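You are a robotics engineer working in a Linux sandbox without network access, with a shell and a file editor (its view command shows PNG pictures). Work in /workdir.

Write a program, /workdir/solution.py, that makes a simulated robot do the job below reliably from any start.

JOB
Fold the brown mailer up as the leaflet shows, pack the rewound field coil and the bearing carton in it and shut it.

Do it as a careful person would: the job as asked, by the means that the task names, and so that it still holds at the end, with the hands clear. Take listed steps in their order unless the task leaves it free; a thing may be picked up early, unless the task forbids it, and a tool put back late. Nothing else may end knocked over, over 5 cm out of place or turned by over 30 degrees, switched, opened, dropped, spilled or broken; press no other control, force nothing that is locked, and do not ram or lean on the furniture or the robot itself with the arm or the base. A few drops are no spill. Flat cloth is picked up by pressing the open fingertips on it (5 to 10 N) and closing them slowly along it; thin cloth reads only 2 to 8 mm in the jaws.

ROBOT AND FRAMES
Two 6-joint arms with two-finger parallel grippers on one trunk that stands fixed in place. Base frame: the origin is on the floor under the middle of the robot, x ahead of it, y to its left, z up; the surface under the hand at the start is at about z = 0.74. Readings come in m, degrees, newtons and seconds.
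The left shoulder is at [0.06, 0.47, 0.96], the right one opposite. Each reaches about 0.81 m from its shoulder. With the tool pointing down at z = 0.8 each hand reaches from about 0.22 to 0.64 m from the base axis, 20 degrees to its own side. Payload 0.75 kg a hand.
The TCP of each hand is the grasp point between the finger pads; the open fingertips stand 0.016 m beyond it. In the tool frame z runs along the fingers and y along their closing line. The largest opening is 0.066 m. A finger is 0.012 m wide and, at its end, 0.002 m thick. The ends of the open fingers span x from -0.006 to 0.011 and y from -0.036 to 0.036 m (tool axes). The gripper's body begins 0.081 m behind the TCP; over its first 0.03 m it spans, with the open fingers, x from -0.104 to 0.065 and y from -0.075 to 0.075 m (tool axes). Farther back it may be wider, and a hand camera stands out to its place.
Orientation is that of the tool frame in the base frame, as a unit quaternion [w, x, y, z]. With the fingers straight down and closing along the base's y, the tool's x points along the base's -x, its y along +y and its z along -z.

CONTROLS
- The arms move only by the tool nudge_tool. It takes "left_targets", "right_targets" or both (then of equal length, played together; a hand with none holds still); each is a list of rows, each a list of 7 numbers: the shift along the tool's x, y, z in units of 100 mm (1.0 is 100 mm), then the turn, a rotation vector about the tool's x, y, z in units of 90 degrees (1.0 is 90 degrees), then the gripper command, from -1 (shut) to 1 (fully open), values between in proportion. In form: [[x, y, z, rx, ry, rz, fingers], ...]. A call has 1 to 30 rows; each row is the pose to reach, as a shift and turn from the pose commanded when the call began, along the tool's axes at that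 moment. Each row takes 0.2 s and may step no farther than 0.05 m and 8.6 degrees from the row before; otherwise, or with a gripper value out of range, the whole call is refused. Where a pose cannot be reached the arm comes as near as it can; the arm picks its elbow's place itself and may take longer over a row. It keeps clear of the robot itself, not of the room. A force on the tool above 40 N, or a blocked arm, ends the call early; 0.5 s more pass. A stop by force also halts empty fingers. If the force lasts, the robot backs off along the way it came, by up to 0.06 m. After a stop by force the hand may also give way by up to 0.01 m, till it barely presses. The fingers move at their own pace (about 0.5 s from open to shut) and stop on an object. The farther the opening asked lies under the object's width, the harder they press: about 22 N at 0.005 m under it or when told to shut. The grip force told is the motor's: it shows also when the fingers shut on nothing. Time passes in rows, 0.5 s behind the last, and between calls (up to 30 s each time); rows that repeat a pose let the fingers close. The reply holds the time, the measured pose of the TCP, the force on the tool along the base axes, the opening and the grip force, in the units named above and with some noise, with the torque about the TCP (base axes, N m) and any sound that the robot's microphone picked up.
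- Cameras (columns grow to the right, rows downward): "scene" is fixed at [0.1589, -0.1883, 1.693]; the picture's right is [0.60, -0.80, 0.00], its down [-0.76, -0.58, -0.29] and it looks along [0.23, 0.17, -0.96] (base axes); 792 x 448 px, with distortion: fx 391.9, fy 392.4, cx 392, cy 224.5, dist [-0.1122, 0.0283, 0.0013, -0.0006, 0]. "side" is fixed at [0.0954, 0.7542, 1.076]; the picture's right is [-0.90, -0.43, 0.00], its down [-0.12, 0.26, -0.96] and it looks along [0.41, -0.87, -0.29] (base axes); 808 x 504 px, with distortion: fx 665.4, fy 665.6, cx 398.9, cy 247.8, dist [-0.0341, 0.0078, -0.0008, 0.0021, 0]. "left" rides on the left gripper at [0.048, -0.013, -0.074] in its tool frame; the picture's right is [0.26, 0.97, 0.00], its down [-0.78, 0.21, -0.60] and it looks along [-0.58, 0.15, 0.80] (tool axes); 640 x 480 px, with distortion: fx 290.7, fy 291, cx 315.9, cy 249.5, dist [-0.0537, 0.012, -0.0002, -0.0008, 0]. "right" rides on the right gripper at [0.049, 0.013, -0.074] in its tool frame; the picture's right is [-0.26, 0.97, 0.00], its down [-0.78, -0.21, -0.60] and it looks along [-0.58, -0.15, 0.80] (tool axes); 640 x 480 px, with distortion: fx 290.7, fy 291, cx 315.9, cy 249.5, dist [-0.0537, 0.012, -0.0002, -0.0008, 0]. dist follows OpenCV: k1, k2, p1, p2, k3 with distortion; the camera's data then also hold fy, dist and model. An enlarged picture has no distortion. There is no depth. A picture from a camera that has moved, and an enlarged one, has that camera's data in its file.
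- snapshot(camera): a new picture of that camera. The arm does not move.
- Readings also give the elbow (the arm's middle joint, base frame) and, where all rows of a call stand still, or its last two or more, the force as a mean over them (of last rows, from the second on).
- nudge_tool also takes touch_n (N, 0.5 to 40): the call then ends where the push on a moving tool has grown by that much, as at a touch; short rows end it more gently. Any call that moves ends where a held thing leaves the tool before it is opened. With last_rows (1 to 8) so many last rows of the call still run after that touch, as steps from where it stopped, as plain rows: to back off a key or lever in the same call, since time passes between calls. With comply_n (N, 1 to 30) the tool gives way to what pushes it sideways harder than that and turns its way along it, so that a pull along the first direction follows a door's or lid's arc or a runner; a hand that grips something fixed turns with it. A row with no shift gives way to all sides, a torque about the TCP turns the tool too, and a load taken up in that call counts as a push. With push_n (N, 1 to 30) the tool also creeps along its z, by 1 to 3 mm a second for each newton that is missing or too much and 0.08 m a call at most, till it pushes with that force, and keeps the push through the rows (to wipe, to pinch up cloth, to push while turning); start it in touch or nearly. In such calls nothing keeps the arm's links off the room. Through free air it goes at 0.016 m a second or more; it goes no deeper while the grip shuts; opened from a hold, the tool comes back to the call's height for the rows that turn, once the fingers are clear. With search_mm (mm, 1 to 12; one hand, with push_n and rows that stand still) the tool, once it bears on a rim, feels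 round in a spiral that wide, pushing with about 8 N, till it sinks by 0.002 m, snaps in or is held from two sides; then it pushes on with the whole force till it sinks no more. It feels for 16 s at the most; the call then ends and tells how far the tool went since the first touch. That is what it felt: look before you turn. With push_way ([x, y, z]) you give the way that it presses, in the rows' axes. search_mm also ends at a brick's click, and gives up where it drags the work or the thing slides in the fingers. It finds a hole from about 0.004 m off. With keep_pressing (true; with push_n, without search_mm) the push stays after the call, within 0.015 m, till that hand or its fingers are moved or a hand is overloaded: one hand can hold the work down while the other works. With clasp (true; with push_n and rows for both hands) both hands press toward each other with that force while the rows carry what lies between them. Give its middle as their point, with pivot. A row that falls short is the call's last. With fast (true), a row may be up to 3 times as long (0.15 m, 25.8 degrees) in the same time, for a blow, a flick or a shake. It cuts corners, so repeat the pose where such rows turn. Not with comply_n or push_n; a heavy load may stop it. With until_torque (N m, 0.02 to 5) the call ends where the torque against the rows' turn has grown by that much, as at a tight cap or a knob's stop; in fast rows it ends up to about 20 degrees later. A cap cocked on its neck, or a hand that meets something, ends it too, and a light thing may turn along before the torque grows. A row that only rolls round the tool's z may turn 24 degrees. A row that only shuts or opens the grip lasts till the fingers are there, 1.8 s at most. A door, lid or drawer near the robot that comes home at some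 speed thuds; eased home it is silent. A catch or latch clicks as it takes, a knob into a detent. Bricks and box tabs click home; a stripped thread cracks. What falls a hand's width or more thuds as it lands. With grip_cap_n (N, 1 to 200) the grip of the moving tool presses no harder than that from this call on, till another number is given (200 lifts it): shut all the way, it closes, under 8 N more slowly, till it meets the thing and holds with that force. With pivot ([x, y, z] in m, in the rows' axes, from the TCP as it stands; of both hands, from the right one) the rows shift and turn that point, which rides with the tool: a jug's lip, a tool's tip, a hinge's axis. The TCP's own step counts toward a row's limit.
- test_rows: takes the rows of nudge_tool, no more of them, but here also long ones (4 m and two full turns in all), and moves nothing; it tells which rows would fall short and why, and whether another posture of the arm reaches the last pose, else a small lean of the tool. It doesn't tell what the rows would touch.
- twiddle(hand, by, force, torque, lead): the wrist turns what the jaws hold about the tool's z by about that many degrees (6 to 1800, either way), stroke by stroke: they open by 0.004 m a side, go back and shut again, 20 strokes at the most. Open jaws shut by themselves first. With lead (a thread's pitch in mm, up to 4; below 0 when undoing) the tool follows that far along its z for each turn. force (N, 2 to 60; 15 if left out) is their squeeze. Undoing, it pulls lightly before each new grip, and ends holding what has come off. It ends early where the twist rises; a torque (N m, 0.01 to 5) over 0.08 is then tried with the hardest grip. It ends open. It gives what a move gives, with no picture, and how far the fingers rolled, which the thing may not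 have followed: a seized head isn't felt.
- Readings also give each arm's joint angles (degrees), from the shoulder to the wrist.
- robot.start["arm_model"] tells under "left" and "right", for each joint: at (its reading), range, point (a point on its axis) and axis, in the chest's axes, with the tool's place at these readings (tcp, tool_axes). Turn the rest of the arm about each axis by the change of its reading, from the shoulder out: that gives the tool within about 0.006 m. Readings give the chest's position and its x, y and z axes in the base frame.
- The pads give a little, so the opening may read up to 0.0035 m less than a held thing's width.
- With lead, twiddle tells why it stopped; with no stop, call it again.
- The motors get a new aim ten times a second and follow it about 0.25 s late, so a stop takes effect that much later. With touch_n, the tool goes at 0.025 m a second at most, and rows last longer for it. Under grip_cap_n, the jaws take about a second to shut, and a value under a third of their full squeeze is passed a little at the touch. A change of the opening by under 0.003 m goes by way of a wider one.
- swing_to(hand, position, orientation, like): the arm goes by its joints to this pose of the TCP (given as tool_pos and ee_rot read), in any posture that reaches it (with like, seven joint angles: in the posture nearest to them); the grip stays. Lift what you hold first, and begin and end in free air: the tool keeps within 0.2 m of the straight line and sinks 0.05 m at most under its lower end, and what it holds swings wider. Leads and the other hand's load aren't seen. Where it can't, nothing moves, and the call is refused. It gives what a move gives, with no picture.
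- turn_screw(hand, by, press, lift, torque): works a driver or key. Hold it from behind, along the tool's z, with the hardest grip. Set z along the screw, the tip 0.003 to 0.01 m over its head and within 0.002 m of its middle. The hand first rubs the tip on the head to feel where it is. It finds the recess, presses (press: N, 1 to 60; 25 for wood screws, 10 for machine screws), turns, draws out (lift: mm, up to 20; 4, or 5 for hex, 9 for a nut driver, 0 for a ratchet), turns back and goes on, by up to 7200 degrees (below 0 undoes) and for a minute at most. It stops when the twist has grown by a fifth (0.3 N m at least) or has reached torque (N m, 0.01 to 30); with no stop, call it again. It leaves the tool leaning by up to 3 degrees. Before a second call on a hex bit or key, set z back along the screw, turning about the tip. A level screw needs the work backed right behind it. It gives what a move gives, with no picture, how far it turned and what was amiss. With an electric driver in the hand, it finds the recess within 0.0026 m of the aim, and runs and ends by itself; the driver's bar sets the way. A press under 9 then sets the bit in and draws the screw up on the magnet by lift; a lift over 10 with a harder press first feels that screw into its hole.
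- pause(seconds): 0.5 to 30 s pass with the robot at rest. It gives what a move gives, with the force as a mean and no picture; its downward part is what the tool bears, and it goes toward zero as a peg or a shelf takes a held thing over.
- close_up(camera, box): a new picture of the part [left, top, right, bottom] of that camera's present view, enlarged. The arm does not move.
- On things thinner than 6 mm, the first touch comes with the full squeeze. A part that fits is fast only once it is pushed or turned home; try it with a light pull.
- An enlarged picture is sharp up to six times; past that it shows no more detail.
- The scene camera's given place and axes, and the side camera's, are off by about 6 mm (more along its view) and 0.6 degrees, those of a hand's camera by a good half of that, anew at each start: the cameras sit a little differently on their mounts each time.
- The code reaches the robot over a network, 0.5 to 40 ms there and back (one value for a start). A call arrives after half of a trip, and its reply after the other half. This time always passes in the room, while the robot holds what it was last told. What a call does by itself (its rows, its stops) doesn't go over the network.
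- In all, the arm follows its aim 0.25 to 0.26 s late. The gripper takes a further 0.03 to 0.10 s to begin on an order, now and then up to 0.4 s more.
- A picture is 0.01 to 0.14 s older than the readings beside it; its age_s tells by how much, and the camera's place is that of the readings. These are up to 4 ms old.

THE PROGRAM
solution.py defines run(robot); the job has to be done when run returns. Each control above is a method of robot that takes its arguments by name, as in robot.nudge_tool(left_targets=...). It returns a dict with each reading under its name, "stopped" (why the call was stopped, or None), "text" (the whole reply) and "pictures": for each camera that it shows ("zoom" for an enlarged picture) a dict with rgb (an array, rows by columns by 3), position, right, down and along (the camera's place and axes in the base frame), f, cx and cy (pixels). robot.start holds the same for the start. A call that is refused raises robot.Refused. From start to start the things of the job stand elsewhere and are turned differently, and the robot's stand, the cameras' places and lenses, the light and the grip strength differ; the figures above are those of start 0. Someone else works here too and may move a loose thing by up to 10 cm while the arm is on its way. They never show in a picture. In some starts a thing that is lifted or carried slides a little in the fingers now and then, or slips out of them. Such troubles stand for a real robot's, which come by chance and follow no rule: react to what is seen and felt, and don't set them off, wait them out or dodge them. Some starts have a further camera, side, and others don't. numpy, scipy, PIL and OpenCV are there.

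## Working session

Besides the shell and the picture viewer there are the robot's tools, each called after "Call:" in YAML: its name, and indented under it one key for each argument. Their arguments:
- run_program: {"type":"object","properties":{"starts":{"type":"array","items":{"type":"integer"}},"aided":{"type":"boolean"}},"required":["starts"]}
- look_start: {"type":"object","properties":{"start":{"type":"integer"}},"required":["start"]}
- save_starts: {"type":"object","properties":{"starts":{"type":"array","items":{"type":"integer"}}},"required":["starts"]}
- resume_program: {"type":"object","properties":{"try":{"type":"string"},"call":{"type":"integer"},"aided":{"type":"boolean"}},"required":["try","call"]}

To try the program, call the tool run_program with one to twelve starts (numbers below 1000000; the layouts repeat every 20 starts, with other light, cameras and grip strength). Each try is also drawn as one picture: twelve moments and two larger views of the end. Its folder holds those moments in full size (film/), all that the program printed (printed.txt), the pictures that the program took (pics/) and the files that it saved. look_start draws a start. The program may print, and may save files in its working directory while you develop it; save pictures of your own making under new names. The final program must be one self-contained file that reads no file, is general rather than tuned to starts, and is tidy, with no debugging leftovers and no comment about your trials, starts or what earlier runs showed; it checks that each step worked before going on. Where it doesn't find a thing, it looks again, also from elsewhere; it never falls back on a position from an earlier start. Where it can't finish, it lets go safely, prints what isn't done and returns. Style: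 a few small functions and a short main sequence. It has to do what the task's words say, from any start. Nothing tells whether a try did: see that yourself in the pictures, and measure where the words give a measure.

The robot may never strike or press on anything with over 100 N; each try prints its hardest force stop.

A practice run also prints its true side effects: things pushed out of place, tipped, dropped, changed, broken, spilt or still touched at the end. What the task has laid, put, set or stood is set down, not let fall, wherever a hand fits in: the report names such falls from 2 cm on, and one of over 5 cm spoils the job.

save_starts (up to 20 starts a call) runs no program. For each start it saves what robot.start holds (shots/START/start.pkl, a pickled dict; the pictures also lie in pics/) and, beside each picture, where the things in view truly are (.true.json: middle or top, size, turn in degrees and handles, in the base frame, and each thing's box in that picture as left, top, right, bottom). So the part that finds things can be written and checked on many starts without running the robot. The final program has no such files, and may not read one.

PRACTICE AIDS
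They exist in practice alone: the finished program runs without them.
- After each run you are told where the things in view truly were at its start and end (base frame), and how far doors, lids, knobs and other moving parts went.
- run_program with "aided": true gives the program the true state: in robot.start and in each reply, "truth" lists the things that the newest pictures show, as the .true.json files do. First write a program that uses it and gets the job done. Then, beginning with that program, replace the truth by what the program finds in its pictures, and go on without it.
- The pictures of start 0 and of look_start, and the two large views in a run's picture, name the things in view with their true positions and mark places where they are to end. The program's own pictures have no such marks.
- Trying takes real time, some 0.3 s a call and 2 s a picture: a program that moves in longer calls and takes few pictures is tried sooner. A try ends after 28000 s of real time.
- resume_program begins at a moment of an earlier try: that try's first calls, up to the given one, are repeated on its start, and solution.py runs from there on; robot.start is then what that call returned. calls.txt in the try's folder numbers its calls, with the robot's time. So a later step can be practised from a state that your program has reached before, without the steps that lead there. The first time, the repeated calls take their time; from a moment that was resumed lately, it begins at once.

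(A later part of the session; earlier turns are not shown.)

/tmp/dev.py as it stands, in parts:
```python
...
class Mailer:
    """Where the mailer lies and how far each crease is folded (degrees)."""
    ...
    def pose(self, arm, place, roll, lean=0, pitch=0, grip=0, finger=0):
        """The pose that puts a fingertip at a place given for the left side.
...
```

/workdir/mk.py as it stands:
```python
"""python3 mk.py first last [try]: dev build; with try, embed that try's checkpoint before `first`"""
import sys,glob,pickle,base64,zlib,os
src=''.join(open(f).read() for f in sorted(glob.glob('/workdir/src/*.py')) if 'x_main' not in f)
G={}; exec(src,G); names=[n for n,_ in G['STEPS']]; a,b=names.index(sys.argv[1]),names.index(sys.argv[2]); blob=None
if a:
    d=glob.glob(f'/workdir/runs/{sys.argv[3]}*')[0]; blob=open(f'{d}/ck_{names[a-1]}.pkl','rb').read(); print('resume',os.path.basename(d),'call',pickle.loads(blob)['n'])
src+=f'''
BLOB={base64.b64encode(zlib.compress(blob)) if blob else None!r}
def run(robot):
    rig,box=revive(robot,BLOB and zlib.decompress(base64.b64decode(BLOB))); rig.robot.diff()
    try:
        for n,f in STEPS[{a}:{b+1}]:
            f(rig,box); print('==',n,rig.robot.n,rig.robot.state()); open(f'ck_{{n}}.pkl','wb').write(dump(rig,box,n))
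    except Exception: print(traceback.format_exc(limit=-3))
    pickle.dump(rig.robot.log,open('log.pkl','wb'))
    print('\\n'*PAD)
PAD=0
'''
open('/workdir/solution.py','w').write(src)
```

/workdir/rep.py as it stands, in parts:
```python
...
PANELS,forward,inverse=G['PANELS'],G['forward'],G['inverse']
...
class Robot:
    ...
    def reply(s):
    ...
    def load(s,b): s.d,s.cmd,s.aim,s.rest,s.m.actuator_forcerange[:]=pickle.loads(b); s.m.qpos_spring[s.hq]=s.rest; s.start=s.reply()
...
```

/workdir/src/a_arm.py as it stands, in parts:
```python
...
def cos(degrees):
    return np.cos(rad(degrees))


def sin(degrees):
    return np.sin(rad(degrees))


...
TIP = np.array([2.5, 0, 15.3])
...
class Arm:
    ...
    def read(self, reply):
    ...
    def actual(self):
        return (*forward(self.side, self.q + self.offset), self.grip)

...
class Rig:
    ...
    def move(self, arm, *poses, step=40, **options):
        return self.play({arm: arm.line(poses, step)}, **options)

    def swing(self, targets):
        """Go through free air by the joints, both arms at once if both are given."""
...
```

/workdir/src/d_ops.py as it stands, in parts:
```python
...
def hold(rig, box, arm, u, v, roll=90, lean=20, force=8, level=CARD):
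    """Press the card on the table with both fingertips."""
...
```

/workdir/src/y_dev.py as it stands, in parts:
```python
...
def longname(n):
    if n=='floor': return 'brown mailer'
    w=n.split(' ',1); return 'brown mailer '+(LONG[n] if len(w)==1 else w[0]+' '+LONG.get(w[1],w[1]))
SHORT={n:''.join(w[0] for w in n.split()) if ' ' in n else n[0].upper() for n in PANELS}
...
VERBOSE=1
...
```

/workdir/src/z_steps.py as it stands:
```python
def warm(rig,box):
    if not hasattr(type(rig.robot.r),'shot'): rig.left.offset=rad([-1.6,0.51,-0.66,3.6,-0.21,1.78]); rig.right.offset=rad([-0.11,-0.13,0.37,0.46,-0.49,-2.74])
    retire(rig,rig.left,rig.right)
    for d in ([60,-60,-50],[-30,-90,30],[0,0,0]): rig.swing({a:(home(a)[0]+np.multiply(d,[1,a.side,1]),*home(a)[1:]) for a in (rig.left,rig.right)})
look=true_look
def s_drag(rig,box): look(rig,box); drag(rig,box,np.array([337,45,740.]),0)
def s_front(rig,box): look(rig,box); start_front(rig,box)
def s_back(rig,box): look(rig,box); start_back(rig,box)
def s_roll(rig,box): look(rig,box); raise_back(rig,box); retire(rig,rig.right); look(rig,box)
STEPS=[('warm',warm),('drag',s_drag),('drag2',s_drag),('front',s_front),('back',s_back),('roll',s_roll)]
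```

View /workdir/tmp/a.png

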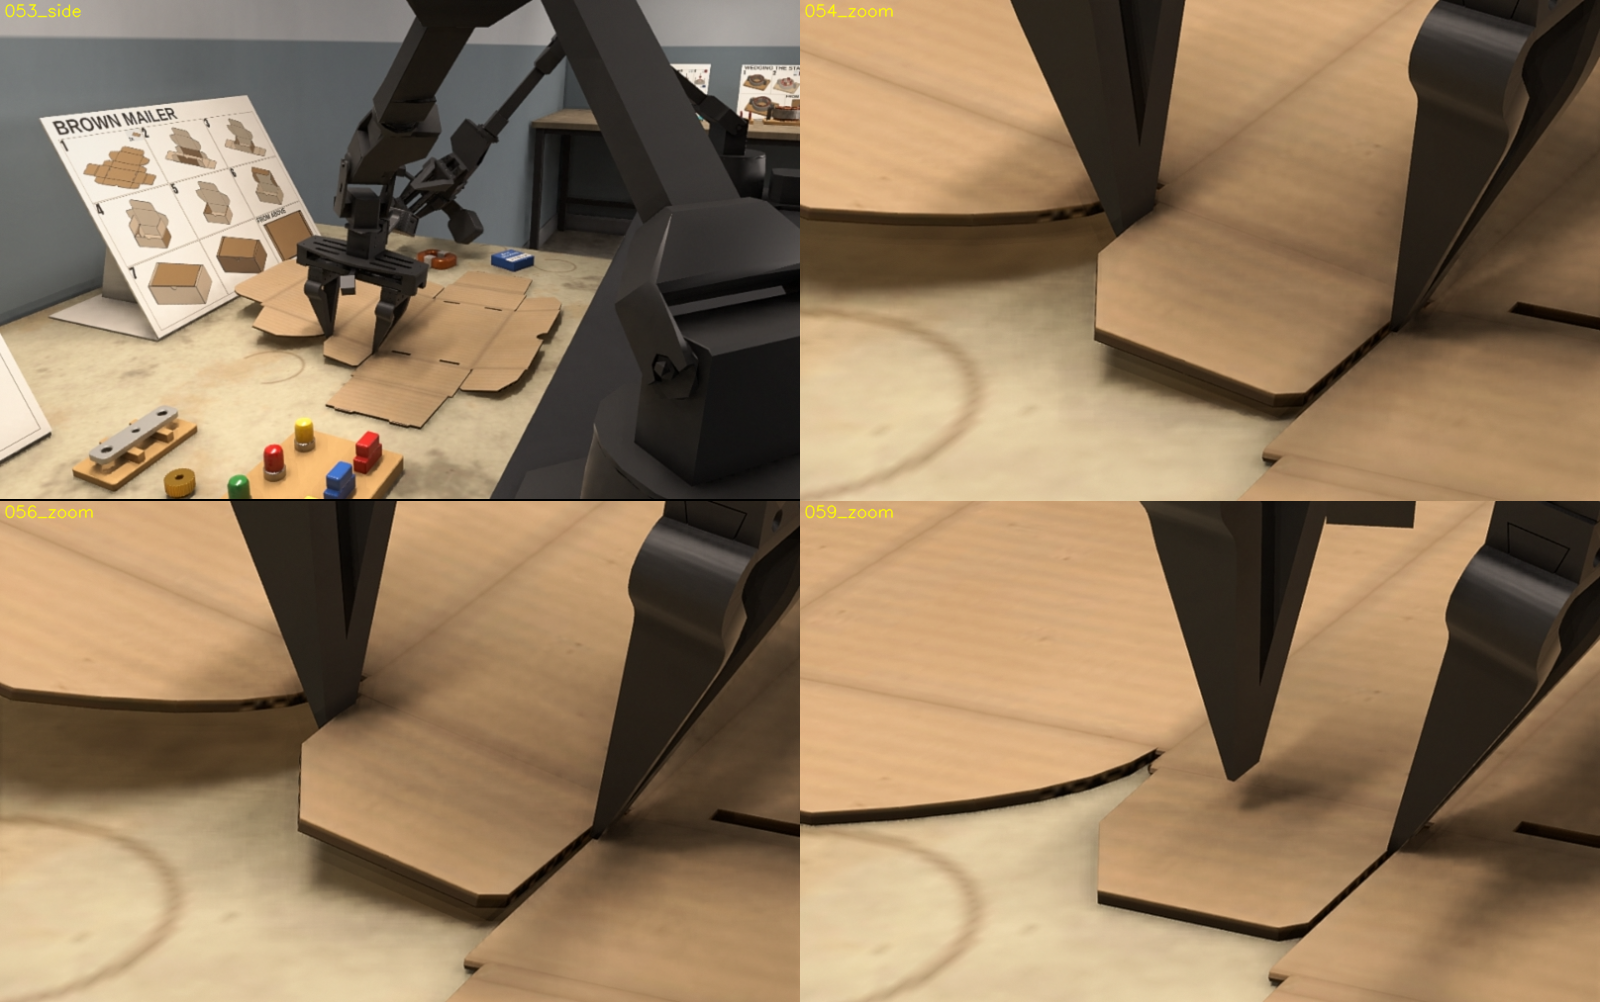

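View /workdir/start0/pics/000_scene.png

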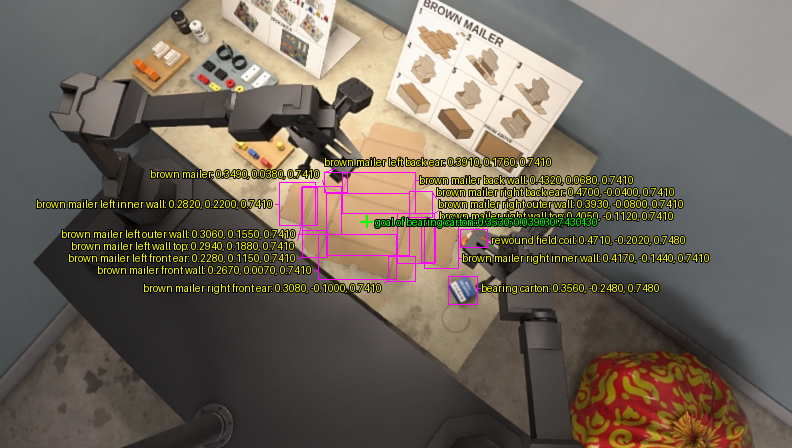

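```bash
cd /workdir && cat tmp/q.py && cat sim.py && wc rep.py && cat > tmp/t1.py <<'E'
import glob
exec(''.join(open(f).read() for f in sorted(glob.glob('/workdir/src/[ab]_*.py'))))
class A: side=-1; name='right'
box=Mailer((345,42,740),0)
def wing(wall,lid,w,r,along,roll):
    u=56.5+63*cos(wall)+along*cos(lid)-r*sin(w)*sin(lid); z=1.5+63*sin(wall)+along*sin(lid)+r*sin(w)*cos(lid)
    return box.pose(A,(u,82+r*cos(w),z),roll,90-w,lid)
for roll in (0,180):
    print(roll)
    for wall,lid,w in ((0,0,50),(20,20,40),(45,45,10),(90,90,0),(120,115,0),(152,142,-10)):
        p,R,_=wing(wall,lid,w,30,80,roll); print(wall,w,np.degrees(inverse(-1,p,R)).round(), (p-[0,0,740]).round())
E
python3 tmp/t1.py
```

```text
import numpy as np
G={}; exec(open('/workdir/src/a_arm.py').read()+open('/workdir/src/b_box.py').read(),G)
np.set_printoptions(precision=0,suppress=True,linewidth=200)
class A: side=1
def q(place,roll,lean=0,pitch=0,x=337,y=30):
    b=G['Mailer']((x,y,740),0); p,R,_=b.pose(A,place,roll,lean,pitch); return np.degrees(G['inverse'](1,p,R))
if __name__=='__main__':
  for a in [((-83,0,3),90,8,3),((-83,0,3),270,8,3),((-83,0,63),90,8,3),((-75,0,25),90,8,-45),((-75,0,25),90,20,-45),((88,97,3),90,0,-3),((88,97,3),270,0,-3),((75,97,28),90,0,55),((75,97,28),270,0,55),((0,190,3),270,20),((0,190,3),90,20),((0,190,3),180,20),((0,190,3),0,20),
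   ((158,68,118),90,90,-45),((158,68,118),270,90,-45),((-70,68,90),90,90,52),((-70,68,90),270,90,52),((56,68,156),90,90,0),((56,68,156),270,90,0),((0,250,145),90),((0,250,145),270),((0,250,145),180),((0,250,145),0)]: print(a,q(*a), q(*a,y=-30))
"""python3 sim.py first last [k=v ...]: run steps in the replica"""
import sys,glob,pickle,os,numpy as np,cv2,traceback,rep
from mont import mont
src=''.join(open(f).read() for f in sorted(glob.glob('/workdir/src/*.py')) if 'x_main' not in f); open('/tmp/dev.py','w').write(src)
G={}; exec(compile(src,'/tmp/dev.py','exec'),G)
opt=dict((a.split('=')[0],eval(a.split('=')[1])) for a in sys.argv[3:]); film=opt.pop('film',None); views=opt.pop('views',((215,25),)); span=opt.pop('span',.42); tag=opt.pop('tag','a'); G['VERBOSE']=opt.pop('v',1); rng=opt.pop('rng',None); frm=opt.pop('frm',tag); G['OPT']=opt.pop('o',{})
r=rep.Robot(**opt); r.film=film; r.views=views; r.span=span
names=[n for n,_ in G['STEPS']]; a,b=names.index(sys.argv[1]),names.index(sys.argv[2]); blob=None
if a: w,blob=pickle.load(open(f'/workdir/tmp/ck_{frm}_{names[a-1]}.pkl','rb')); r.load(w)
rig,box=G['revive'](r,blob); rig.robot.diff()
try:
    for n,f in G['STEPS'][a:b+1]:
        t=r.d.time; r.seen={}; r.q4=180; f(rig,box)
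        print(f'== {n} {r.d.time-t:.0f}s q4>{r.q4:.0f}',rig.robot.state(),'\n   ','; '.join(f"{k.replace('left','L').replace('right','R').replace('finger','f')} {v:.1f}" for k,v in r.seen.items() if v>.02)); r.shot(n)
        pickle.dump((r.save(),G['dump'](rig,box,n)),open(f'/workdir/tmp/ck_{tag}_{n}.pkl','wb'))
except Exception: traceback.print_exc(limit=-4); print(r.seen); r.shot('fail')
S=r.shots if rng is None else r.shots[slice(*rng)]
if len(S)>24: S=[S[int(i)] for i in np.linspace(0,len(S)-1,24)]
mont(S,'/workdir/tmp/a.png',min(len(S),6 if len(S)>12 else 4),330 if len(S)>12 else 420)
  121   682 11324 rep.py
0
0 50 [  29.   58.   59.   46.   51. -177.] [542. -69.  36.]
20 40 [ 30.  45.  85.  80.  34. 136.] [524. -75.  77.]
45 10 [ 25.  50.  92. 112.  65.  80.] [495. -85. 106.]
90 0 [ 28.  42. 110. 115.  77.  26.] [402. -85. 142.]
120 0 [ 34.  40. 122. 122.  80. -10.] [337. -85. 126.]
152 -10 [ 37.  42. 125. 118.  75. -40.] [290. -85.  85.]
180
0 50 [29. 59. 57. 46. 52.  4.] [547. -69.  36.]
20 40 [ 30.  45.  84.  79.  35. -42.] [528. -75.  79.]
45 10 [ 24.  50.  92. 111.  65. -99.] [499. -85. 110.]
90 0 [  28.   41.  110.  115.   76. -154.] [402. -85. 147.]
120 0 [ 34.  39. 122. 122.  80. 171.] [335. -85. 131.]
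152 -10 [ 37.  41. 126. 119.  75. 140.] [286. -85.  88.]
```

```bash
cd /workdir && cp src/z_steps.py old/z_steps_023.py && cat >> src/z_steps.py <<'E'
def tr(rig,*names):
    N=rig.robot.now; return ' '.join(f"{SHORT[n]}:{N[longname(n)].get('now',N[longname(n)].get('tilt'))}/z{N[longname(n)]['centre'][2]*1000-741:.0f}" for n in names if longname(n) in N)
def s_saw(rig,box):
    global VERBOSE
    look(rig,box); L,R=rig.left,rig.right; VERBOSE=0
    at=lambda h: box.pose(L,(-113,30,h),90)
    rig.swing({L:at(60)})
    for held in 0,1:
        rig.move(L,at(34),free=True)
        for h in 28,24,20,17,14,12,10,8,6,4:
            rig.move(L,at(h)); tip=L.actual()[0]+L.actual()[1]@TIP
            if h in(8,4) and not held: look(rig,box)
            print(h,f'{tip[2]-740:.1f}',rig.reply['left_contact_force'],tr(rig,'floor','front','back','lid','tuck'))
        rig.move(L,at(60)); look(rig,box)
        if not held: hold(rig,box,R,20,40,force=14,lean=30)
STEPS=STEPS[:4]+[('saw',s_saw)]
E
python3 mk.py saw saw 022
```

```text
resume 022_start0 call 30
```

Call:
resume_program:
  try: "022_start0"
  call: 30
  aided: true

```text
start 0: the program ran to its end; ended at 65 s after 33 calls; force stops 0; side effects: pk mailer is still touched; picture: runs/024_start0/film.png
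truly, at the start (base frame, m): brown mailer middle [0.349, 0.038, 0.741], turned -70.0 degrees; rewound field coil middle [0.471, -0.202, 0.748], turned -18.0 degrees; brown mailer inside top [0.353, 0.039, 0.743], turned -70.0 degrees; bearing carton middle [0.356, -0.248, 0.748], turned -115.0 degrees; brown mailer right inner wall middle [0.417, -0.144, 0.741], turned to 0.0 degrees (shut 90.0, open 0.0); brown mailer right wall top middle [0.405, -0.112, 0.741], turned to 0.0 degrees (shut 90.0, open 0.0); brown mailer right front ear middle [0.308, -0.1, 0.741], turned to -0.0 degrees (shut 90.0, open 0.0); brown mailer right outer wall middle [0.393, -0.08, 0.741], turned to -0.0 degrees (shut 90.0, open 0.0); brown mailer left outer wall middle [0.306, 0.155, 0.741], turned to -0.0 degrees (shut 90.0, open 0.0); brown mailer left back ear middle [0.391, 0.176, 0.741], turned to 0.0 degrees (shut 90.0, open 0.0); brown mailer left wall top middle [0.294, 0.188, 0.741], turned to 0.0 degrees (shut 90.0, open 0.0); brown mailer back wall middle [0.432, 0.068, 0.741], turned to -0.0 degrees (shut 90.0, open 0.0); brown mailer left front ear middle [0.228, 0.115, 0.741], turned to -0.0 degrees (shut 90.0, open 0.0); brown mailer front wall middle [0.267, 0.007, 0.741], turned to 0.0 degrees (shut 90.0, open 0.0); brown mailer left inner wall middle [0.282, 0.22, 0.741], turned to 0.0 degrees (shut 90.0, open 0.0); brown mailer right back ear middle [0.47, -0.04, 0.741], turned to 0.0 degrees (shut 90.0, open 0.0)
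truly, at the end (base frame, m): brown mailer middle [0.349, 0.043, 0.741], turned -92.0 degrees; rewound field coil middle [0.471, -0.202, 0.748], turned -18.0 degrees; brown mailer inside top [0.353, 0.043, 0.743], turned -92.0 degrees; bearing carton middle [0.356, -0.248, 0.748], turned -115.0 degrees; brown mailer front wall middle [0.262, 0.046, 0.746], turned to 8.8 degrees (shut 90.0, open 0.0); brown mailer right outer wall middle [0.345, -0.082, 0.742], turned to 0.1 degrees (shut 90.0, open 0.0); brown mailer back wall middle [0.437, 0.04, 0.742], turned to 0.0 degrees (shut 90.0, open 0.0); brown mailer right back ear middle [0.432, -0.075, 0.742], turned to 0.0 degrees (shut 90.0, open 0.0); brown mailer left front ear middle [0.267, 0.161, 0.746], turned to 0.0 degrees (shut 90.0, open 0.0); brown mailer right wall top middle [0.344, -0.117, 0.742], turned to 0.4 degrees (shut 90.0, open 0.0); brown mailer right front ear middle [0.259, -0.069, 0.746], turned to 0.0 degrees (shut 90.0, open 0.0); brown mailer right inner wall middle [0.343, -0.151, 0.742], turned to -0.0 degrees (shut 90.0, open 0.0); brown mailer lid middle [0.524, 0.037, 0.742], turned to -0.0 degrees (shut 90.0, open 0.0); brown mailer right lid wing middle [0.521, -0.068, 0.742], turned to 0.0 degrees (shut 90.0, open 0.0); brown mailer left outer wall middle [0.353, 0.168, 0.742], turned to 0.0 degrees (shut 90.0, open 0.0); brown mailer left back ear middle [0.44, 0.155, 0.742], turned to 0.1 degrees (shut 90.0, open 0.0)
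truly, parts that move: brown mailer right inner wall turns from 90 (shut) to 0 (open) degrees: 0 at the start, 0 to 0 on the way, -0 at the end; brown mailer right wall top turns from 90 (shut) to 0 (open) degrees: 0 at the start, 0 to 0.5 on the way, 0.4 at the end; brown mailer right front ear turns from 90 (shut) to 0 (open) degrees: -0 at the start, -0 to -0 on the way, 0 at the end; brown mailer right outer wall turns from 90 (shut) to 0 (open) degrees: -0 at the start, -0 to 0.3 on the way, 0.1 at the end; brown mailer left outer wall turns from 90 (shut) to 0 (open) degrees: -0 at the start, -0 to 0.1 on the way, 0 at the end; brown mailer left back ear turns from 90 (shut) to 0 (open) degrees: 0 at the start, 0 to 0.1 on the way, 0.1 at the end; brown mailer left wall top turns from 90 (shut) to 0 (open) degrees: 0 at the start, 0 to 0.6 on the way, 0.6 at the end; brown mailer back wall turns from 90 (shut) to 0 (open) degrees: -0 at the start, -0.3 to -0 on the way, 0 at the end
28 27.7 [-2.9, 7.1, 3.6] F:0/z1 F:11.1/z6 B:-0.1/z1
24 25.2 [-1.7, 2.2, 4.2] F:0/z1 F:11.1/z6 B:-0.1/z1
20 21.1 [-0.7, 2.3, 3.6] F:0/z1 F:11.1/z6 B:-0.1/z1
17 17.4 [-1.2, 1.8, 3.1] F:0/z1 F:11.1/z6 B:-0.1/z1
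14 13.7 [0.9, -1.4, 3.9] F:0/z1 F:10.0/z6 B:-0.1/z1
12 12.1 [0.4, -0.7, 5.1] F:0/z1 F:8.1/z5 B:-0.1/z1
10 10.8 [1.9, -2.8, 5.3] F:0/z1 F:7.2/z4 B:-0.1/z1
8 8.2 [0.4, 0.8, 3.7] F:2/z3 F:6.3/z3 B:-0.3/z5
6 6.6 [1.0, -2.3, 4.2] F:4/z4 F:6.3/z2 B:-0.3/z9
4 4.9 [1.3, -2.6, 4.7] F:5/z6 F:6.3/z1 B:-0.3/z13
28 28.4 [0.0, -1.5, 3.2] F:0/z0 F:9.5/z6 B:0.0/z1 L:-0.0/z1
24 24.3 [-0.5, -1.7, 2.8] F:0/z0 F:9.5/z6 B:0.0/z1 L:-0.0/z1
20 20.5 [1.1, -1.1, 3.8] F:0/z0 F:9.5/z6 B:0.0/z1 L:-0.0/z1
17 15.6 [1.1, -0.2, 4.2] F:0/z0 F:9.5/z6 B:0.0/z1 L:-0.0/z1
14 13.5 [0.7, -0.6, 3.7] F:0/z0 F:9.4/z6 B:0.0/z1 L:-0.0/z1
12 10.8 [0.3, -0.4, 4.5] F:0/z0 F:6.9/z4 B:0.0/z1 L:-0.0/z1
10 8.7 [-0.8, -0.1, 4.5] F:0/z0 F:5.0/z3 B:0.0/z1 L:-0.0/z1
8 7.0 [-0.8, 0.7, 4.9] F:0/z0 F:3.2/z2 B:0.0/z1 L:-0.0/z1
6 5.1 [-1.1, -0.6, 5.4] F:0/z0 F:1.6/z1 B:0.0/z1 L:-0.0/z1
4 4.4 [-0.1, -1.3, 7.0] F:0/z0 F:0.6/z1 B:0.0/z1 L:-0.0/z1
== saw 63 F=9 at=(349,43,0,h-2,t0)
```

```bash
cd /workdir
cat rep.py; python3 - <<'E'
import pickle
L=pickle.load(open('/workdir/runs/024_start0/log.pkl','rb'))
for n,k,kw,r in L:
    if k=='snapshot' and r.get('truth'): print(n,{t['name'][13:]:(t.get('now'),round(t['centre'][2]*1000-741)) for t in r['truth']})
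E
```

```text
"""Offline stand-in for the robot, from my own measurements; for checking paths only."""
import mujoco,numpy as np,cv2,sys,pickle,copy
from scipy.spatial.transform import Rotation as Rot
from scipy.spatial import ConvexHull
G={}; exec(open('/workdir/src/a_arm.py').read()+open('/workdir/src/b_box.py').read(),G)
PANELS,forward,inverse=G['PANELS'],G['forward'],G['inverse']
f=lambda a:' '.join(f'{x:.5f}' for x in np.ravel(a))
LONG={'floor':'brown mailer','front':'front wall','back':'back wall','lid':'lid','tuck':'tuck flap','wing':'lid wing','outer':'outer wall','top':'wall top','inner':'inner wall'}
def longname(n):
    if n=='floor': return 'brown mailer'
    w=n.split(' ',1); return 'brown mailer '+(LONG[n] if len(w)==1 else w[0]+' '+LONG.get(w[1],w[1]))
def xml(P):
    A=[]
    def mesh(n,v): A.append(f'<mesh name="{n}" vertex="{f(np.array(v)/1000)}"/>')
    def box(n,lo,hi,x=''): lo,hi=np.array(lo)/1e3,np.array(hi)/1e3; return f'<geom name="{n}" type="box" pos="{f((lo+hi)/2)}" size="{f(abs(hi-lo)/2)}" {x}/>'
    def panel(n):
        par,pt,ax,o=PANELS[n]; o=np.array(o,float); x=f'class="card" conaffinity="9"'; x1='class="card"'
        if n=='floor':
            g=box(n,[-56.5,-84.4,0],[56.5,84.4,3],x)
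            for s in (1,-1):
                g+=box(f'floor{s}',[-56.5,s*89,0],[56.5,s*93.3,3],x1)
                for a,b in ((-56.5,-41.7),(-17.8,17.8),(41.7,56.5)): g+=box(f'floor{s}{a}',[a,s*84.4,0],[b,s*89,3],x1)
            j='<freejoint name="floor"/>'
        else:
            c=np.r_[pt,1.5]; mesh(n,[(*p,z) for p in o for z in (0,3)]); g=f'<geom name="{n}" type="mesh" mesh="{n}" {x}/>'
            L=np.ptp(o[abs((o-pt)@np.array([abs(ax[1]),abs(ax[0])]))<1e-6]@abs(ax[:2]))/1000; k=P['k']*L
            j=f'<joint name="{n}" pos="{f(c/1000)}" axis="{f(ax)}" stiffness="{k}" damping="{k*0.03}" armature="2e-6" range="-90 176"/>'
            if n=='front': g=box(n,[-109.5,-90,0],[-56.5,90,3],x)+box('front l',[-119.5,9,0],[-109.5,90,3],x)+box('front r',[-119.5,-90,0],[-109.5,-9,3],x)
            if 'inner' in n:
                s=np.sign(pt[1])
                for a in (1,-1): g+=box(f'{n} tab{a}',[a*19,s*224.2,0],[a*39,s*226.5,3],x1)
        return f'<body name="{n}">{j}{g}'+''.join(panel(c) for c in PANELS if PANELS[c][0]==n)+'</body>'
    def arm(n,s):
        K=G['STIFFNESS']/1000; db=np.radians([.13,.7,.45,.22,.2,.15]); h=199.8+15.3; out=''
        J=lambda i,ax:f'<joint name="{n}{i}" axis="{ax}" damping="{K[i]*0.09}" armature="{K[i]*0.002}" frictionloss="{K[i]*db[i]}"/><inertial pos="0 0 0.05" mass="0.3" diaginertia=".001 .001 .001"/>'
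        g=box(n+'-rail',[-19,-76,h-111],[21,76,h-84],'class="hand"')+box(n+'-cube',[40,-13*s-13,h-100],[65,-13*s+13,h-74],'class="hand"')+box(n+'-motor',[-30,-15,h-150],[20,15,h-111],'class="hand"')+box(n+'-d405',[-104,-22,h-155],[-30,22,h-110],'class="hand"')+box(n+'-wrist',[-30,-30,-25],[30,30,h-150],'class="hand"')
        for k in (1,-1):
            mesh(f'{n}f{k}',[(x,k*y,h-z) for z,xs,ys in ((0,(-2.5,7.5),(0,1.6)),(58,(-23,25),(4,26)),(84,(-16,18),(5,25))) for x in xs for y in ys])
            g+=f'<body gravcomp="1"><joint name="{n}g{k}" type="slide" axis="0 {k} 0" range="0 0.033" damping="60" armature="0.3"/><inertial pos="0 0 0.15" mass="0.05" diaginertia="1e-4 1e-4 1e-4"/><geom name="{n}-finger{k}" type="mesh" mesh="{n}f{k}" class="hand" friction="{P["mu"]}" contype="{2 if s>0 else 4}" conaffinity="{5 if s>0 else 3}"/></body>'
        g=g.replace('class="hand"/>',f'class="hand" contype="{2 if s>0 else 4}" conaffinity="{5 if s>0 else 3}"/>'); B='<body gravcomp="1"'
        fore=f'<geom name="{n}-forearm" type="capsule" fromto="0 0 0 0 0 .26" size=".03" class="hand" contype="{2 if s>0 else 4}" conaffinity="{5 if s>0 else 3}"/>'
        return f'{B} pos=".06 {.47*s} .96">{J(0,"0 0 1")}{B}>{J(1,"0 1 0")}{B} pos=".05955 0 .3">{J(2,"0 1 0")}{fore}{B} pos="0 0 .3">{J(3,"0 0 1")}{B}>{J(4,"0 1 0")}{B}>{J(5,"0 0 1")}{g}'+'</body>'*6
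    W=panel('floor')+arm('left',1)+arm('right',-1)+box('table',[P['edge'],-450,700],[900,700,740],'contype="8" conaffinity="6"')+box('slab',[-200,-600,835],[160,600,875])
    W+=f'<geom name="leaflet" type="box" pos="{P["leaf"]/1000+0.065} 0 0.86" size=".002 .2 .135" euler="0 28 0"/>'
    for n,sz,m,p in (('rewound field coil',(31,23,8.5),.12,P['coil']),('bearing carton',(25,25,8.5),.07,P['carton'])):
        W+=f'<body name="{n}" pos="{p[0]/1000} {p[1]/1000} .7486" euler="0 0 {p[2]}"><freejoint/><geom name="{n}" type="box" size="{f(np.array(sz)/1000)}" mass="{m}" conaffinity="9" rgba=".2 .3 .8 1"/></body>'
    act=''.join(f'<position name="{n}{i}" joint="{n}{i}" kp="{G["STIFFNESS"][i]/1000}"/>' for n in('left','right') for i in range(6))+''.join(f'<position joint="{n}g1" kp="17000" forcerange="-44 44"/>' for n in('left','right'))
    eq=''.join(f'<joint joint1="{n}g1" joint2="{n}g-1" solref=".004 1" solimp=".99 .999 .001"/>' for n in('left','right'))
    return f'''<mujoco><option timestep="0.002" cone="elliptic" impratio="10" integrator="implicitfast" noslip_iterations="{P['noslip']}"><flag multiccd="enable"/></option>
<default><geom friction="{P['mc']}" solref=".004 1" solimp=".97 .995 .001" rgba=".7 .7 .6 1"/><default class="card"><geom density="{P['rho']}" rgba=".8 .6 .4 1"/></default><default class="hand"><geom mass="0" rgba=".3 .3 .3 1"/></default></default>
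<asset>{"".join(A)}</asset><worldbody>{W}</worldbody><actuator>{act}</actuator><equality>{eq}</equality>
<contact>{"".join(f'<exclude body1="{s} outer" body2="{s} inner"/>' for s in("left","right"))}</contact></mujoco>'''
class Robot:
    class Refused(Exception): pass
    def __init__(s,**kw):
        P=s.P=dict(dict(k=0.4,rho=160,mu=1.2,mc=0.5,noslip=0,x=335,y=30,a=0,edge=170,leaf=660,coil=(470,-260,20),carton=(350,-290,40)),**kw)
        s.m=m=mujoco.MjModel.from_xml_string(xml(P)); s.d=d=mujoco.MjData(m)
        d.qpos[:7]=[P['x']/1000,P['y']/1000,.7401,np.cos(np.radians(P['a']/2)),0,0,np.sin(np.radians(P['a']/2))]
        s.cmd={}; s.jq={}
        for i,(n,sd,p) in enumerate((('left',1,[337,104,1040]),('right',-1,[368,-263,975]))):
            s.cmd[n]=(np.array(p,float),np.diag([-1.,1,-1])); q=inverse(sd,*s.cmd[n]); s.jq[n]=[m.joint(f'{n}{k}').qposadr[0] for k in range(6)]
            d.qpos[s.jq[n]]=q; d.ctrl[6*i:6*i+6]=q; d.ctrl[12+i]=.033
            for k in (1,-1): d.joint(f'{n}g{k}').qpos=.033
        s.aim=d.ctrl.copy(); s.hq=[m.joint(n).qposadr[0] for n in PANELS if n!='floor']; s.rest=np.zeros(len(s.hq)); s.seen={}; s.shots=[]; s.q4=180; s.film=None
        s.step(.1); s.start=s.reply()
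    def step(s,T,to=None):
        m,d=s.m,s.d; a0=s.aim.copy(); n=int(round(T/.02))
        for k in range(n):
            if to is not None: s.aim=a0+(to-a0)*(k+1)/n; s.aim[12:]=to[12:]
            d.ctrl[:12]+=(s.aim[:12]-d.ctrl[:12])*.2; d.ctrl[12:]+=np.clip(s.aim[12:]-d.ctrl[12:],-.0014,.0014)
            mujoco.mj_step(m,d,10); th=d.qpos[s.hq]; y=np.radians(13); r=s.rest
            r=np.maximum(r,.57*(th-y)); t=.668*(th-y); r=np.where(t>r,r+(t-r)*.02/8,r)
            el=y+.75*abs(r); r=np.where(r-th>np.where(th<r*.5,y,y+.3*abs(r)),r-.02*np.maximum(r-th-y,0),r)
            s.rest=r; m.qpos_spring[s.hq]=r
            for c in range(d.ncon if k%3==2 else 0):
                g=[m.geom(i).name for i in d.contact[c].geom]
                if any('-' in x and x[:2] in('le','ri') and 'tab' not in x[-6:] for x in g) or 'leaflet' in g:
                    F=np.zeros(6); mujoco.mj_contactForce(m,d,c,F); key=' / '.join(sorted(x if x[:5]!='floor' else 'floor' for x in g)); s.seen[key]=max(s.seen.get(key,0),F[0])
        s.q4=min(s.q4,*np.degrees(d.ctrl[[4,10]]))
    def reply(s):
        d=s.d; r=dict(stopped=None,t=round(d.time,1),pictures={})
        for n,sd in (('left',1),('right',-1)):
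            q=d.qpos[s.jq[n]]; p,R=forward(sd,q)
            r.update({n+'_tool_pos':p/1000,n+'_ee_rot':np.roll(Rot.from_matrix(R).as_quat(),1),n+'_joint angles':np.insert(np.degrees(q)*[-sd,1,1,-sd,1,-sd],2,0),n+'_opening':2*d.joint(n+'g1').qpos[0],n+'_contact_force':[0,0,0],n+'_grip_force':0})
        T=[]
        for n,(par,pt,ax,o) in PANELS.items():
            b=d.body(n); R=b.xmat.reshape(3,3); o=np.array(o); T.append(dict(name=longname(n),centre=b.xpos+R@np.r_[(o.min(0)+o.max(0))/2,1.5]/1000,yaw=np.degrees(np.arctan2(R[1,0],R[0,0]))-90,tilt=np.degrees(np.arccos(min(1,R[2,2]))),now=0 if n=='floor' else np.degrees(d.joint(n).qpos[0])))
        for n in ('rewound field coil','bearing carton'):
            b=d.body(n); T.append(dict(name=n,centre=b.xpos.copy(),yaw=np.degrees(np.arctan2(b.xmat[3],b.xmat[0]))))
        r['truth']=T; return r
    def nudge_tool(s,left_targets=None,right_targets=None,grip_cap_n=None,**kw):
        base=dict(s.cmd); rows=dict(left=left_targets,right=right_targets)
        for k in range(len(left_targets or right_targets)):
            to=s.aim.copy()
            for i,(n,sd) in enumerate((('left',1),('right',-1))):
                if not rows[n]: continue
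                r=np.array(rows[n][k]); p,R=base[n]; new=(p+R@r[:3]*100,R@Rot.from_rotvec(r[3:6]*np.pi/2).as_matrix()); e=G['gap'](new,s.cmd[n])
                if np.linalg.norm(e[:3])>50 or np.linalg.norm(e[3:])>np.radians(8.6): raise s.Refused('step')
                s.cmd[n]=new; to[6*i:6*i+6]=inverse(sd,*new); to[12+i]=(r[6]+1)*.0165-(.0012 if r[6]<-.99 else 0)
                if grip_cap_n: s.m.actuator_forcerange[12+i]=[-2*min(22,grip_cap_n),44]
            s.step(.2,to)
            if s.film is not None and k%s.film==0: s.shot()
        s.step(.5); return s.reply()
    def pause(s,seconds): s.step(seconds); return s.reply()
    def snapshot(s,camera): return dict(s.reply(),pictures={camera:None})
    def save(s): return pickle.dumps((s.d,s.cmd,s.aim,s.rest,s.m.actuator_forcerange.copy()))
    def load(s,b): s.d,s.cmd,s.aim,s.rest,s.m.actuator_forcerange[:]=pickle.loads(b); s.m.qpos_spring[s.hq]=s.rest; s.start=s.reply()
    def shot(s,tag='',views=((200,25),),size=420,span=.42):
        m,d=s.m,s.d; ims=[]; c=d.body('floor').xpos+[0,0,.08]
        for az,el in getattr(s,'views',views):
            V=(G['about'](G['Z'],az)@G['about'](G['Y'],-el))[:,[1,2,0]]; im=np.full((size,size,3),235,'u1'); zb=np.full((size,size),-9.)
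                if m.geom(g).name in('table','slab','leaflet') or m.geom_type[g]==3: continue
                v=m.mesh_vert[m.mesh_vertadr[m.geom_dataid[g]]:][:m.mesh_vertnum[m.geom_dataid[g]]] if m.geom_type[g]==7 else np.array([(a,b,e) for a in(-1,1) for b in(-1,1) for e in(-1,1)])*m.geom_size[g]
                v=(v@d.geom_xmat[g].reshape(3,3).T+d.geom_xpos[g]-c)@V*size/getattr(s,'span',span)*[1,-1,1]+[size/2,size/2,0]; H=ConvexHull(v)
                for t,e in zip(H.simplices,H.equations):
                    if e[2]<.02: continue
                    I=np.round(v[t,:2]).astype('i4'); lo=np.clip(I.min(0),0,size-1); hi=np.clip(I.max(0),0,size-1); k=np.zeros((hi-lo+1)[::-1],'u1'); cv2.fillConvexPoly(k,I-lo,1); y,x=np.nonzero(k); y=y+lo[1]; x=x+lo[0]; z=np.clip(-(e[0]*x+e[1]*y+e[3])/e[2],v[t,2].min(),v[t,2].max())/1000; ok=z>zb[y,x]
                    zb[y[ok],x[ok]]=z[ok]; im[y[ok],x[ok]]=m.geom_rgba[g,2::-1]*255*(.62+.38*(e[:3]@[.45,-.75,.48]))
            cv2.putText(im,f'{d.time:.1f} {tag}',(4,14),0,.45,(0,0,160),1); ims.append(im)
        s.shots+=ims
Traceback (most recent call last):
  File "<stdin>", line 4, in <module>
KeyError: 'centre'
```

```bash
cd /workdir && python3 - <<'E'
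import pickle
for run in '024','023':
  L=pickle.load(open(f'/workdir/runs/{run}_start0/log.pkl','rb'))
  for n,k,kw,r in L:
    if r.get('truth') and (k=='snapshot' or n in(40,43)): print(n,{t['name'][13:]:(t.get('now'),round(t['centre'][2]*1000-741)) for t in r['truth'] if 'centre' in t and 'now' in t}, [t for t in r['truth'] if 'centre' not in t])
print(L[-3][3]['truth'][:3])
E
grep -h "truly, parts" -r runs/02*/ 2>/dev/null | head -3; ls runs/024_start0
```

```text
31 {'front wall': (11.1, 6), 'right front ear': (0.0, 6), 'left front ear': (0.0, 6), 'right outer wall': (0.3, 1), 'left outer wall': (0.1, 1), 'back wall': (-0.1, 1), 'right inner wall': (-0.0, 1), 'right wall top': (0.5, 1), 'left wall top': (0.6, 1), 'right back ear': (0.0, 1), 'left back ear': (0.1, 1), 'left inner wall': (-0.0, 1)} [{'name': 'brown mailer inside', 'top': [0.356, 0.042, 0.743], 'size': [0.142, 0.086], 'yaw': -91.0}]
40 {'front wall': (7.2, 4), 'left front ear': (0.0, 4), 'right front ear': (0.0, 4), 'left outer wall': (0.1, 1), 'left wall top': (0.6, 1), 'right inner wall': (-0.0, 1), 'right outer wall': (0.3, 1), 'right wall top': (0.5, 1), 'left inner wall': (-0.0, 1), 'back wall': (-0.1, 1), 'left back ear': (0.1, 1), 'right back ear': (0.0, 1)} [{'name': 'brown mailer inside', 'top': [0.356, 0.043, 0.743], 'size': [0.142, 0.086], 'yaw': -91.0}]
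42 {'front wall': (6.3, 3), 'left front ear': (0.0, 3), 'right front ear': (0.0, 3), 'left outer wall': (0.1, 3), 'left wall top': (0.6, 3), 'right inner wall': (-0.0, 3), 'right outer wall': (0.2, 3), 'right wall top': (0.5, 3), 'back wall': (-0.3, 5), 'left inner wall': (-0.0, 3), 'left back ear': (0.1, 5), 'right back ear': (0.0, 5)} [{'name': 'brown mailer inside', 'top': [0.355, 0.043, 0.745], 'size': [0.142, 0.086], 'yaw': -91.0}]
43 {'front wall': (6.3, 2), 'left front ear': (0.0, 2), 'right front ear': (0.0, 2), 'left outer wall': (0.1, 4), 'left wall top': (0.6, 4), 'right inner wall': (-0.0, 5), 'right outer wall': (0.2, 4), 'right wall top': (0.5, 4), 'back wall': (-0.3, 9), 'left inner wall': (-0.0, 5), 'left back ear': (0.1, 9), 'right back ear': (0.0, 9)} [{'name': 'brown mailer inside', 'top': [0.355, 0.043, 0.747], 'size': [0.142, 0.086], 'yaw': -91.0}]
45 {'front wall': (6.3, 1), 'left front ear': (0.0, 1), 'right front ear': (0.0, 1), 'left outer wall': (0.1, 6), 'right inner wall': (-0.0, 6), 'left wall top': (0.6, 6), 'right outer wall': (0.2, 6), 'right wall top': (0.5, 6), 'back wall': (-0.3, 14), 'left inner wall': (-0.0, 6), 'left back ear': (0.1, 14), 'right back ear': (0.0, 14)} [{'name': 'brown mailer inside', 'top': [0.355, 0.043, 0.749], 'size': [0.142, 0.086], 'yaw': -91.0}]
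47 {'front wall': (9.5, 6), 'left front ear': (0.0, 5), 'right front ear': (0.0, 5), 'left outer wall': (0.0, 1), 'right inner wall': (-0.0, 1), 'left wall top': (0.6, 1), 'right wall top': (0.5, 1), 'right outer wall': (0.1, 1), 'back wall': (-0.2, 1), 'left inner wall': (-0.0, 1), 'left back ear': (0.1, 1), 'right back ear': (0.0, 1)} [{'name': 'brown mailer inside', 'top': [0.353, 0.043, 0.743], 'size': [0.142, 0.086], 'yaw': -92.0}]
63 {'front wall': (8.8, 5), 'right outer wall': (0.1, 1), 'back wall': (0.0, 1), 'right back ear': (0.0, 1), 'left front ear': (0.0, 5), 'right wall top': (0.4, 1), 'right front ear': (0.0, 5), 'right inner wall': (-0.0, 1), 'lid': (-0.0, 1), 'right lid wing': (0.0, 1), 'left outer wall': (0.0, 1), 'left back ear': (0.1, 1)} [{'name': 'brown mailer inside', 'top': [0.353, 0.043, 0.743], 'size': [0.142, 0.086], 'yaw': -92.0}]
31 {'front wall': (11.1, 6), 'right front ear': (0.0, 6), 'left front ear': (0.0, 6), 'right outer wall': (0.3, 1), 'left outer wall': (0.1, 1), 'back wall': (-0.1, 1), 'right inner wall': (-0.0, 1), 'right wall top': (0.5, 1), 'left wall top': (0.6, 1), 'right back ear': (0.0, 1), 'left back ear': (0.1, 1), 'left inner wall': (-0.0, 1)} [{'name': 'brown mailer inside', 'top': [0.356, 0.042, 0.743], 'size': [0.142, 0.086], 'yaw': -91.0}]
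40 {'left back ear': (1.8, 6), 'left lid wing': (0.0, 20), 'left outer wall': (0.0, 0), 'back wall': (9.2, 6), 'left wall top': (0.6, 1), 'right lid wing': (0.0, 20), 'lid': (0.1, 19), 'left inner wall': (-0.0, 1), 'right back ear': (0.0, 5), 'left front ear': (0.0, 6), 'right inner wall': (-0.0, 1), 'right wall top': (0.5, 1)} [{'name': 'brown mailer inside', 'top': [0.358, 0.042, 0.743], 'size': [0.142, 0.086], 'yaw': -89.0}]
41 {'left back ear': (1.8, 6), 'left lid wing': (0.0, 20), 'left outer wall': (0.0, 0), 'back wall': (9.2, 6), 'left wall top': (0.6, 1), 'right lid wing': (0.0, 20), 'lid': (0.1, 20), 'left inner wall': (-0.0, 1), 'right back ear': (0.0, 5), 'left front ear': (0.0, 6), 'right inner wall': (-0.0, 1), 'right wall top': (0.5, 1)} [{'name': 'brown mailer inside', 'top': [0.358, 0.042, 0.743], 'size': [0.142, 0.086], 'yaw': -89.0}]
43 {'left back ear': (3.2, 8), 'left lid wing': (0.0, 26), 'left outer wall': (0.0, 0), 'back wall': (12.4, 7), 'left wall top': (0.6, 1), 'right lid wing': (0.0, 26), 'left inner wall': (-0.0, 1), 'lid': (0.1, 26), 'right back ear': (0.0, 7), 'left front ear': (0.0, 6), 'right inner wall': (-0.0, 1), 'right wall top': (0.5, 1)} [{'name': 'brown mailer inside', 'top': [0.358, 0.042, 0.743], 'size': [0.142, 0.086], 'yaw': -89.0}]
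[{'name': 'brown mailer', 'centre': [0.353, 0.041, 0.742], 'size': [0.186, 0.113, 0.003], 'yaw': -89.0, 'tilt': 0, 'foot_top_z': [0.74, 0.743]}, {'name': 'rewound field coil', 'centre': [0.471, -0.202, 0.748], 'size': [0.062, 0.046, 0.017], 'yaw': -18.0, 'tilt': 0, 'foot_top_z': [0.74, 0.757]}, {'name': 'brown mailer inside', 'top': [0.357, 0.041, 0.743], 'size': [0.142, 0.086], 'yaw': -89.0}]
calls.txt
ck_saw.pkl
film
film.png
log.pkl
pics
printed.txt
solution.py
```

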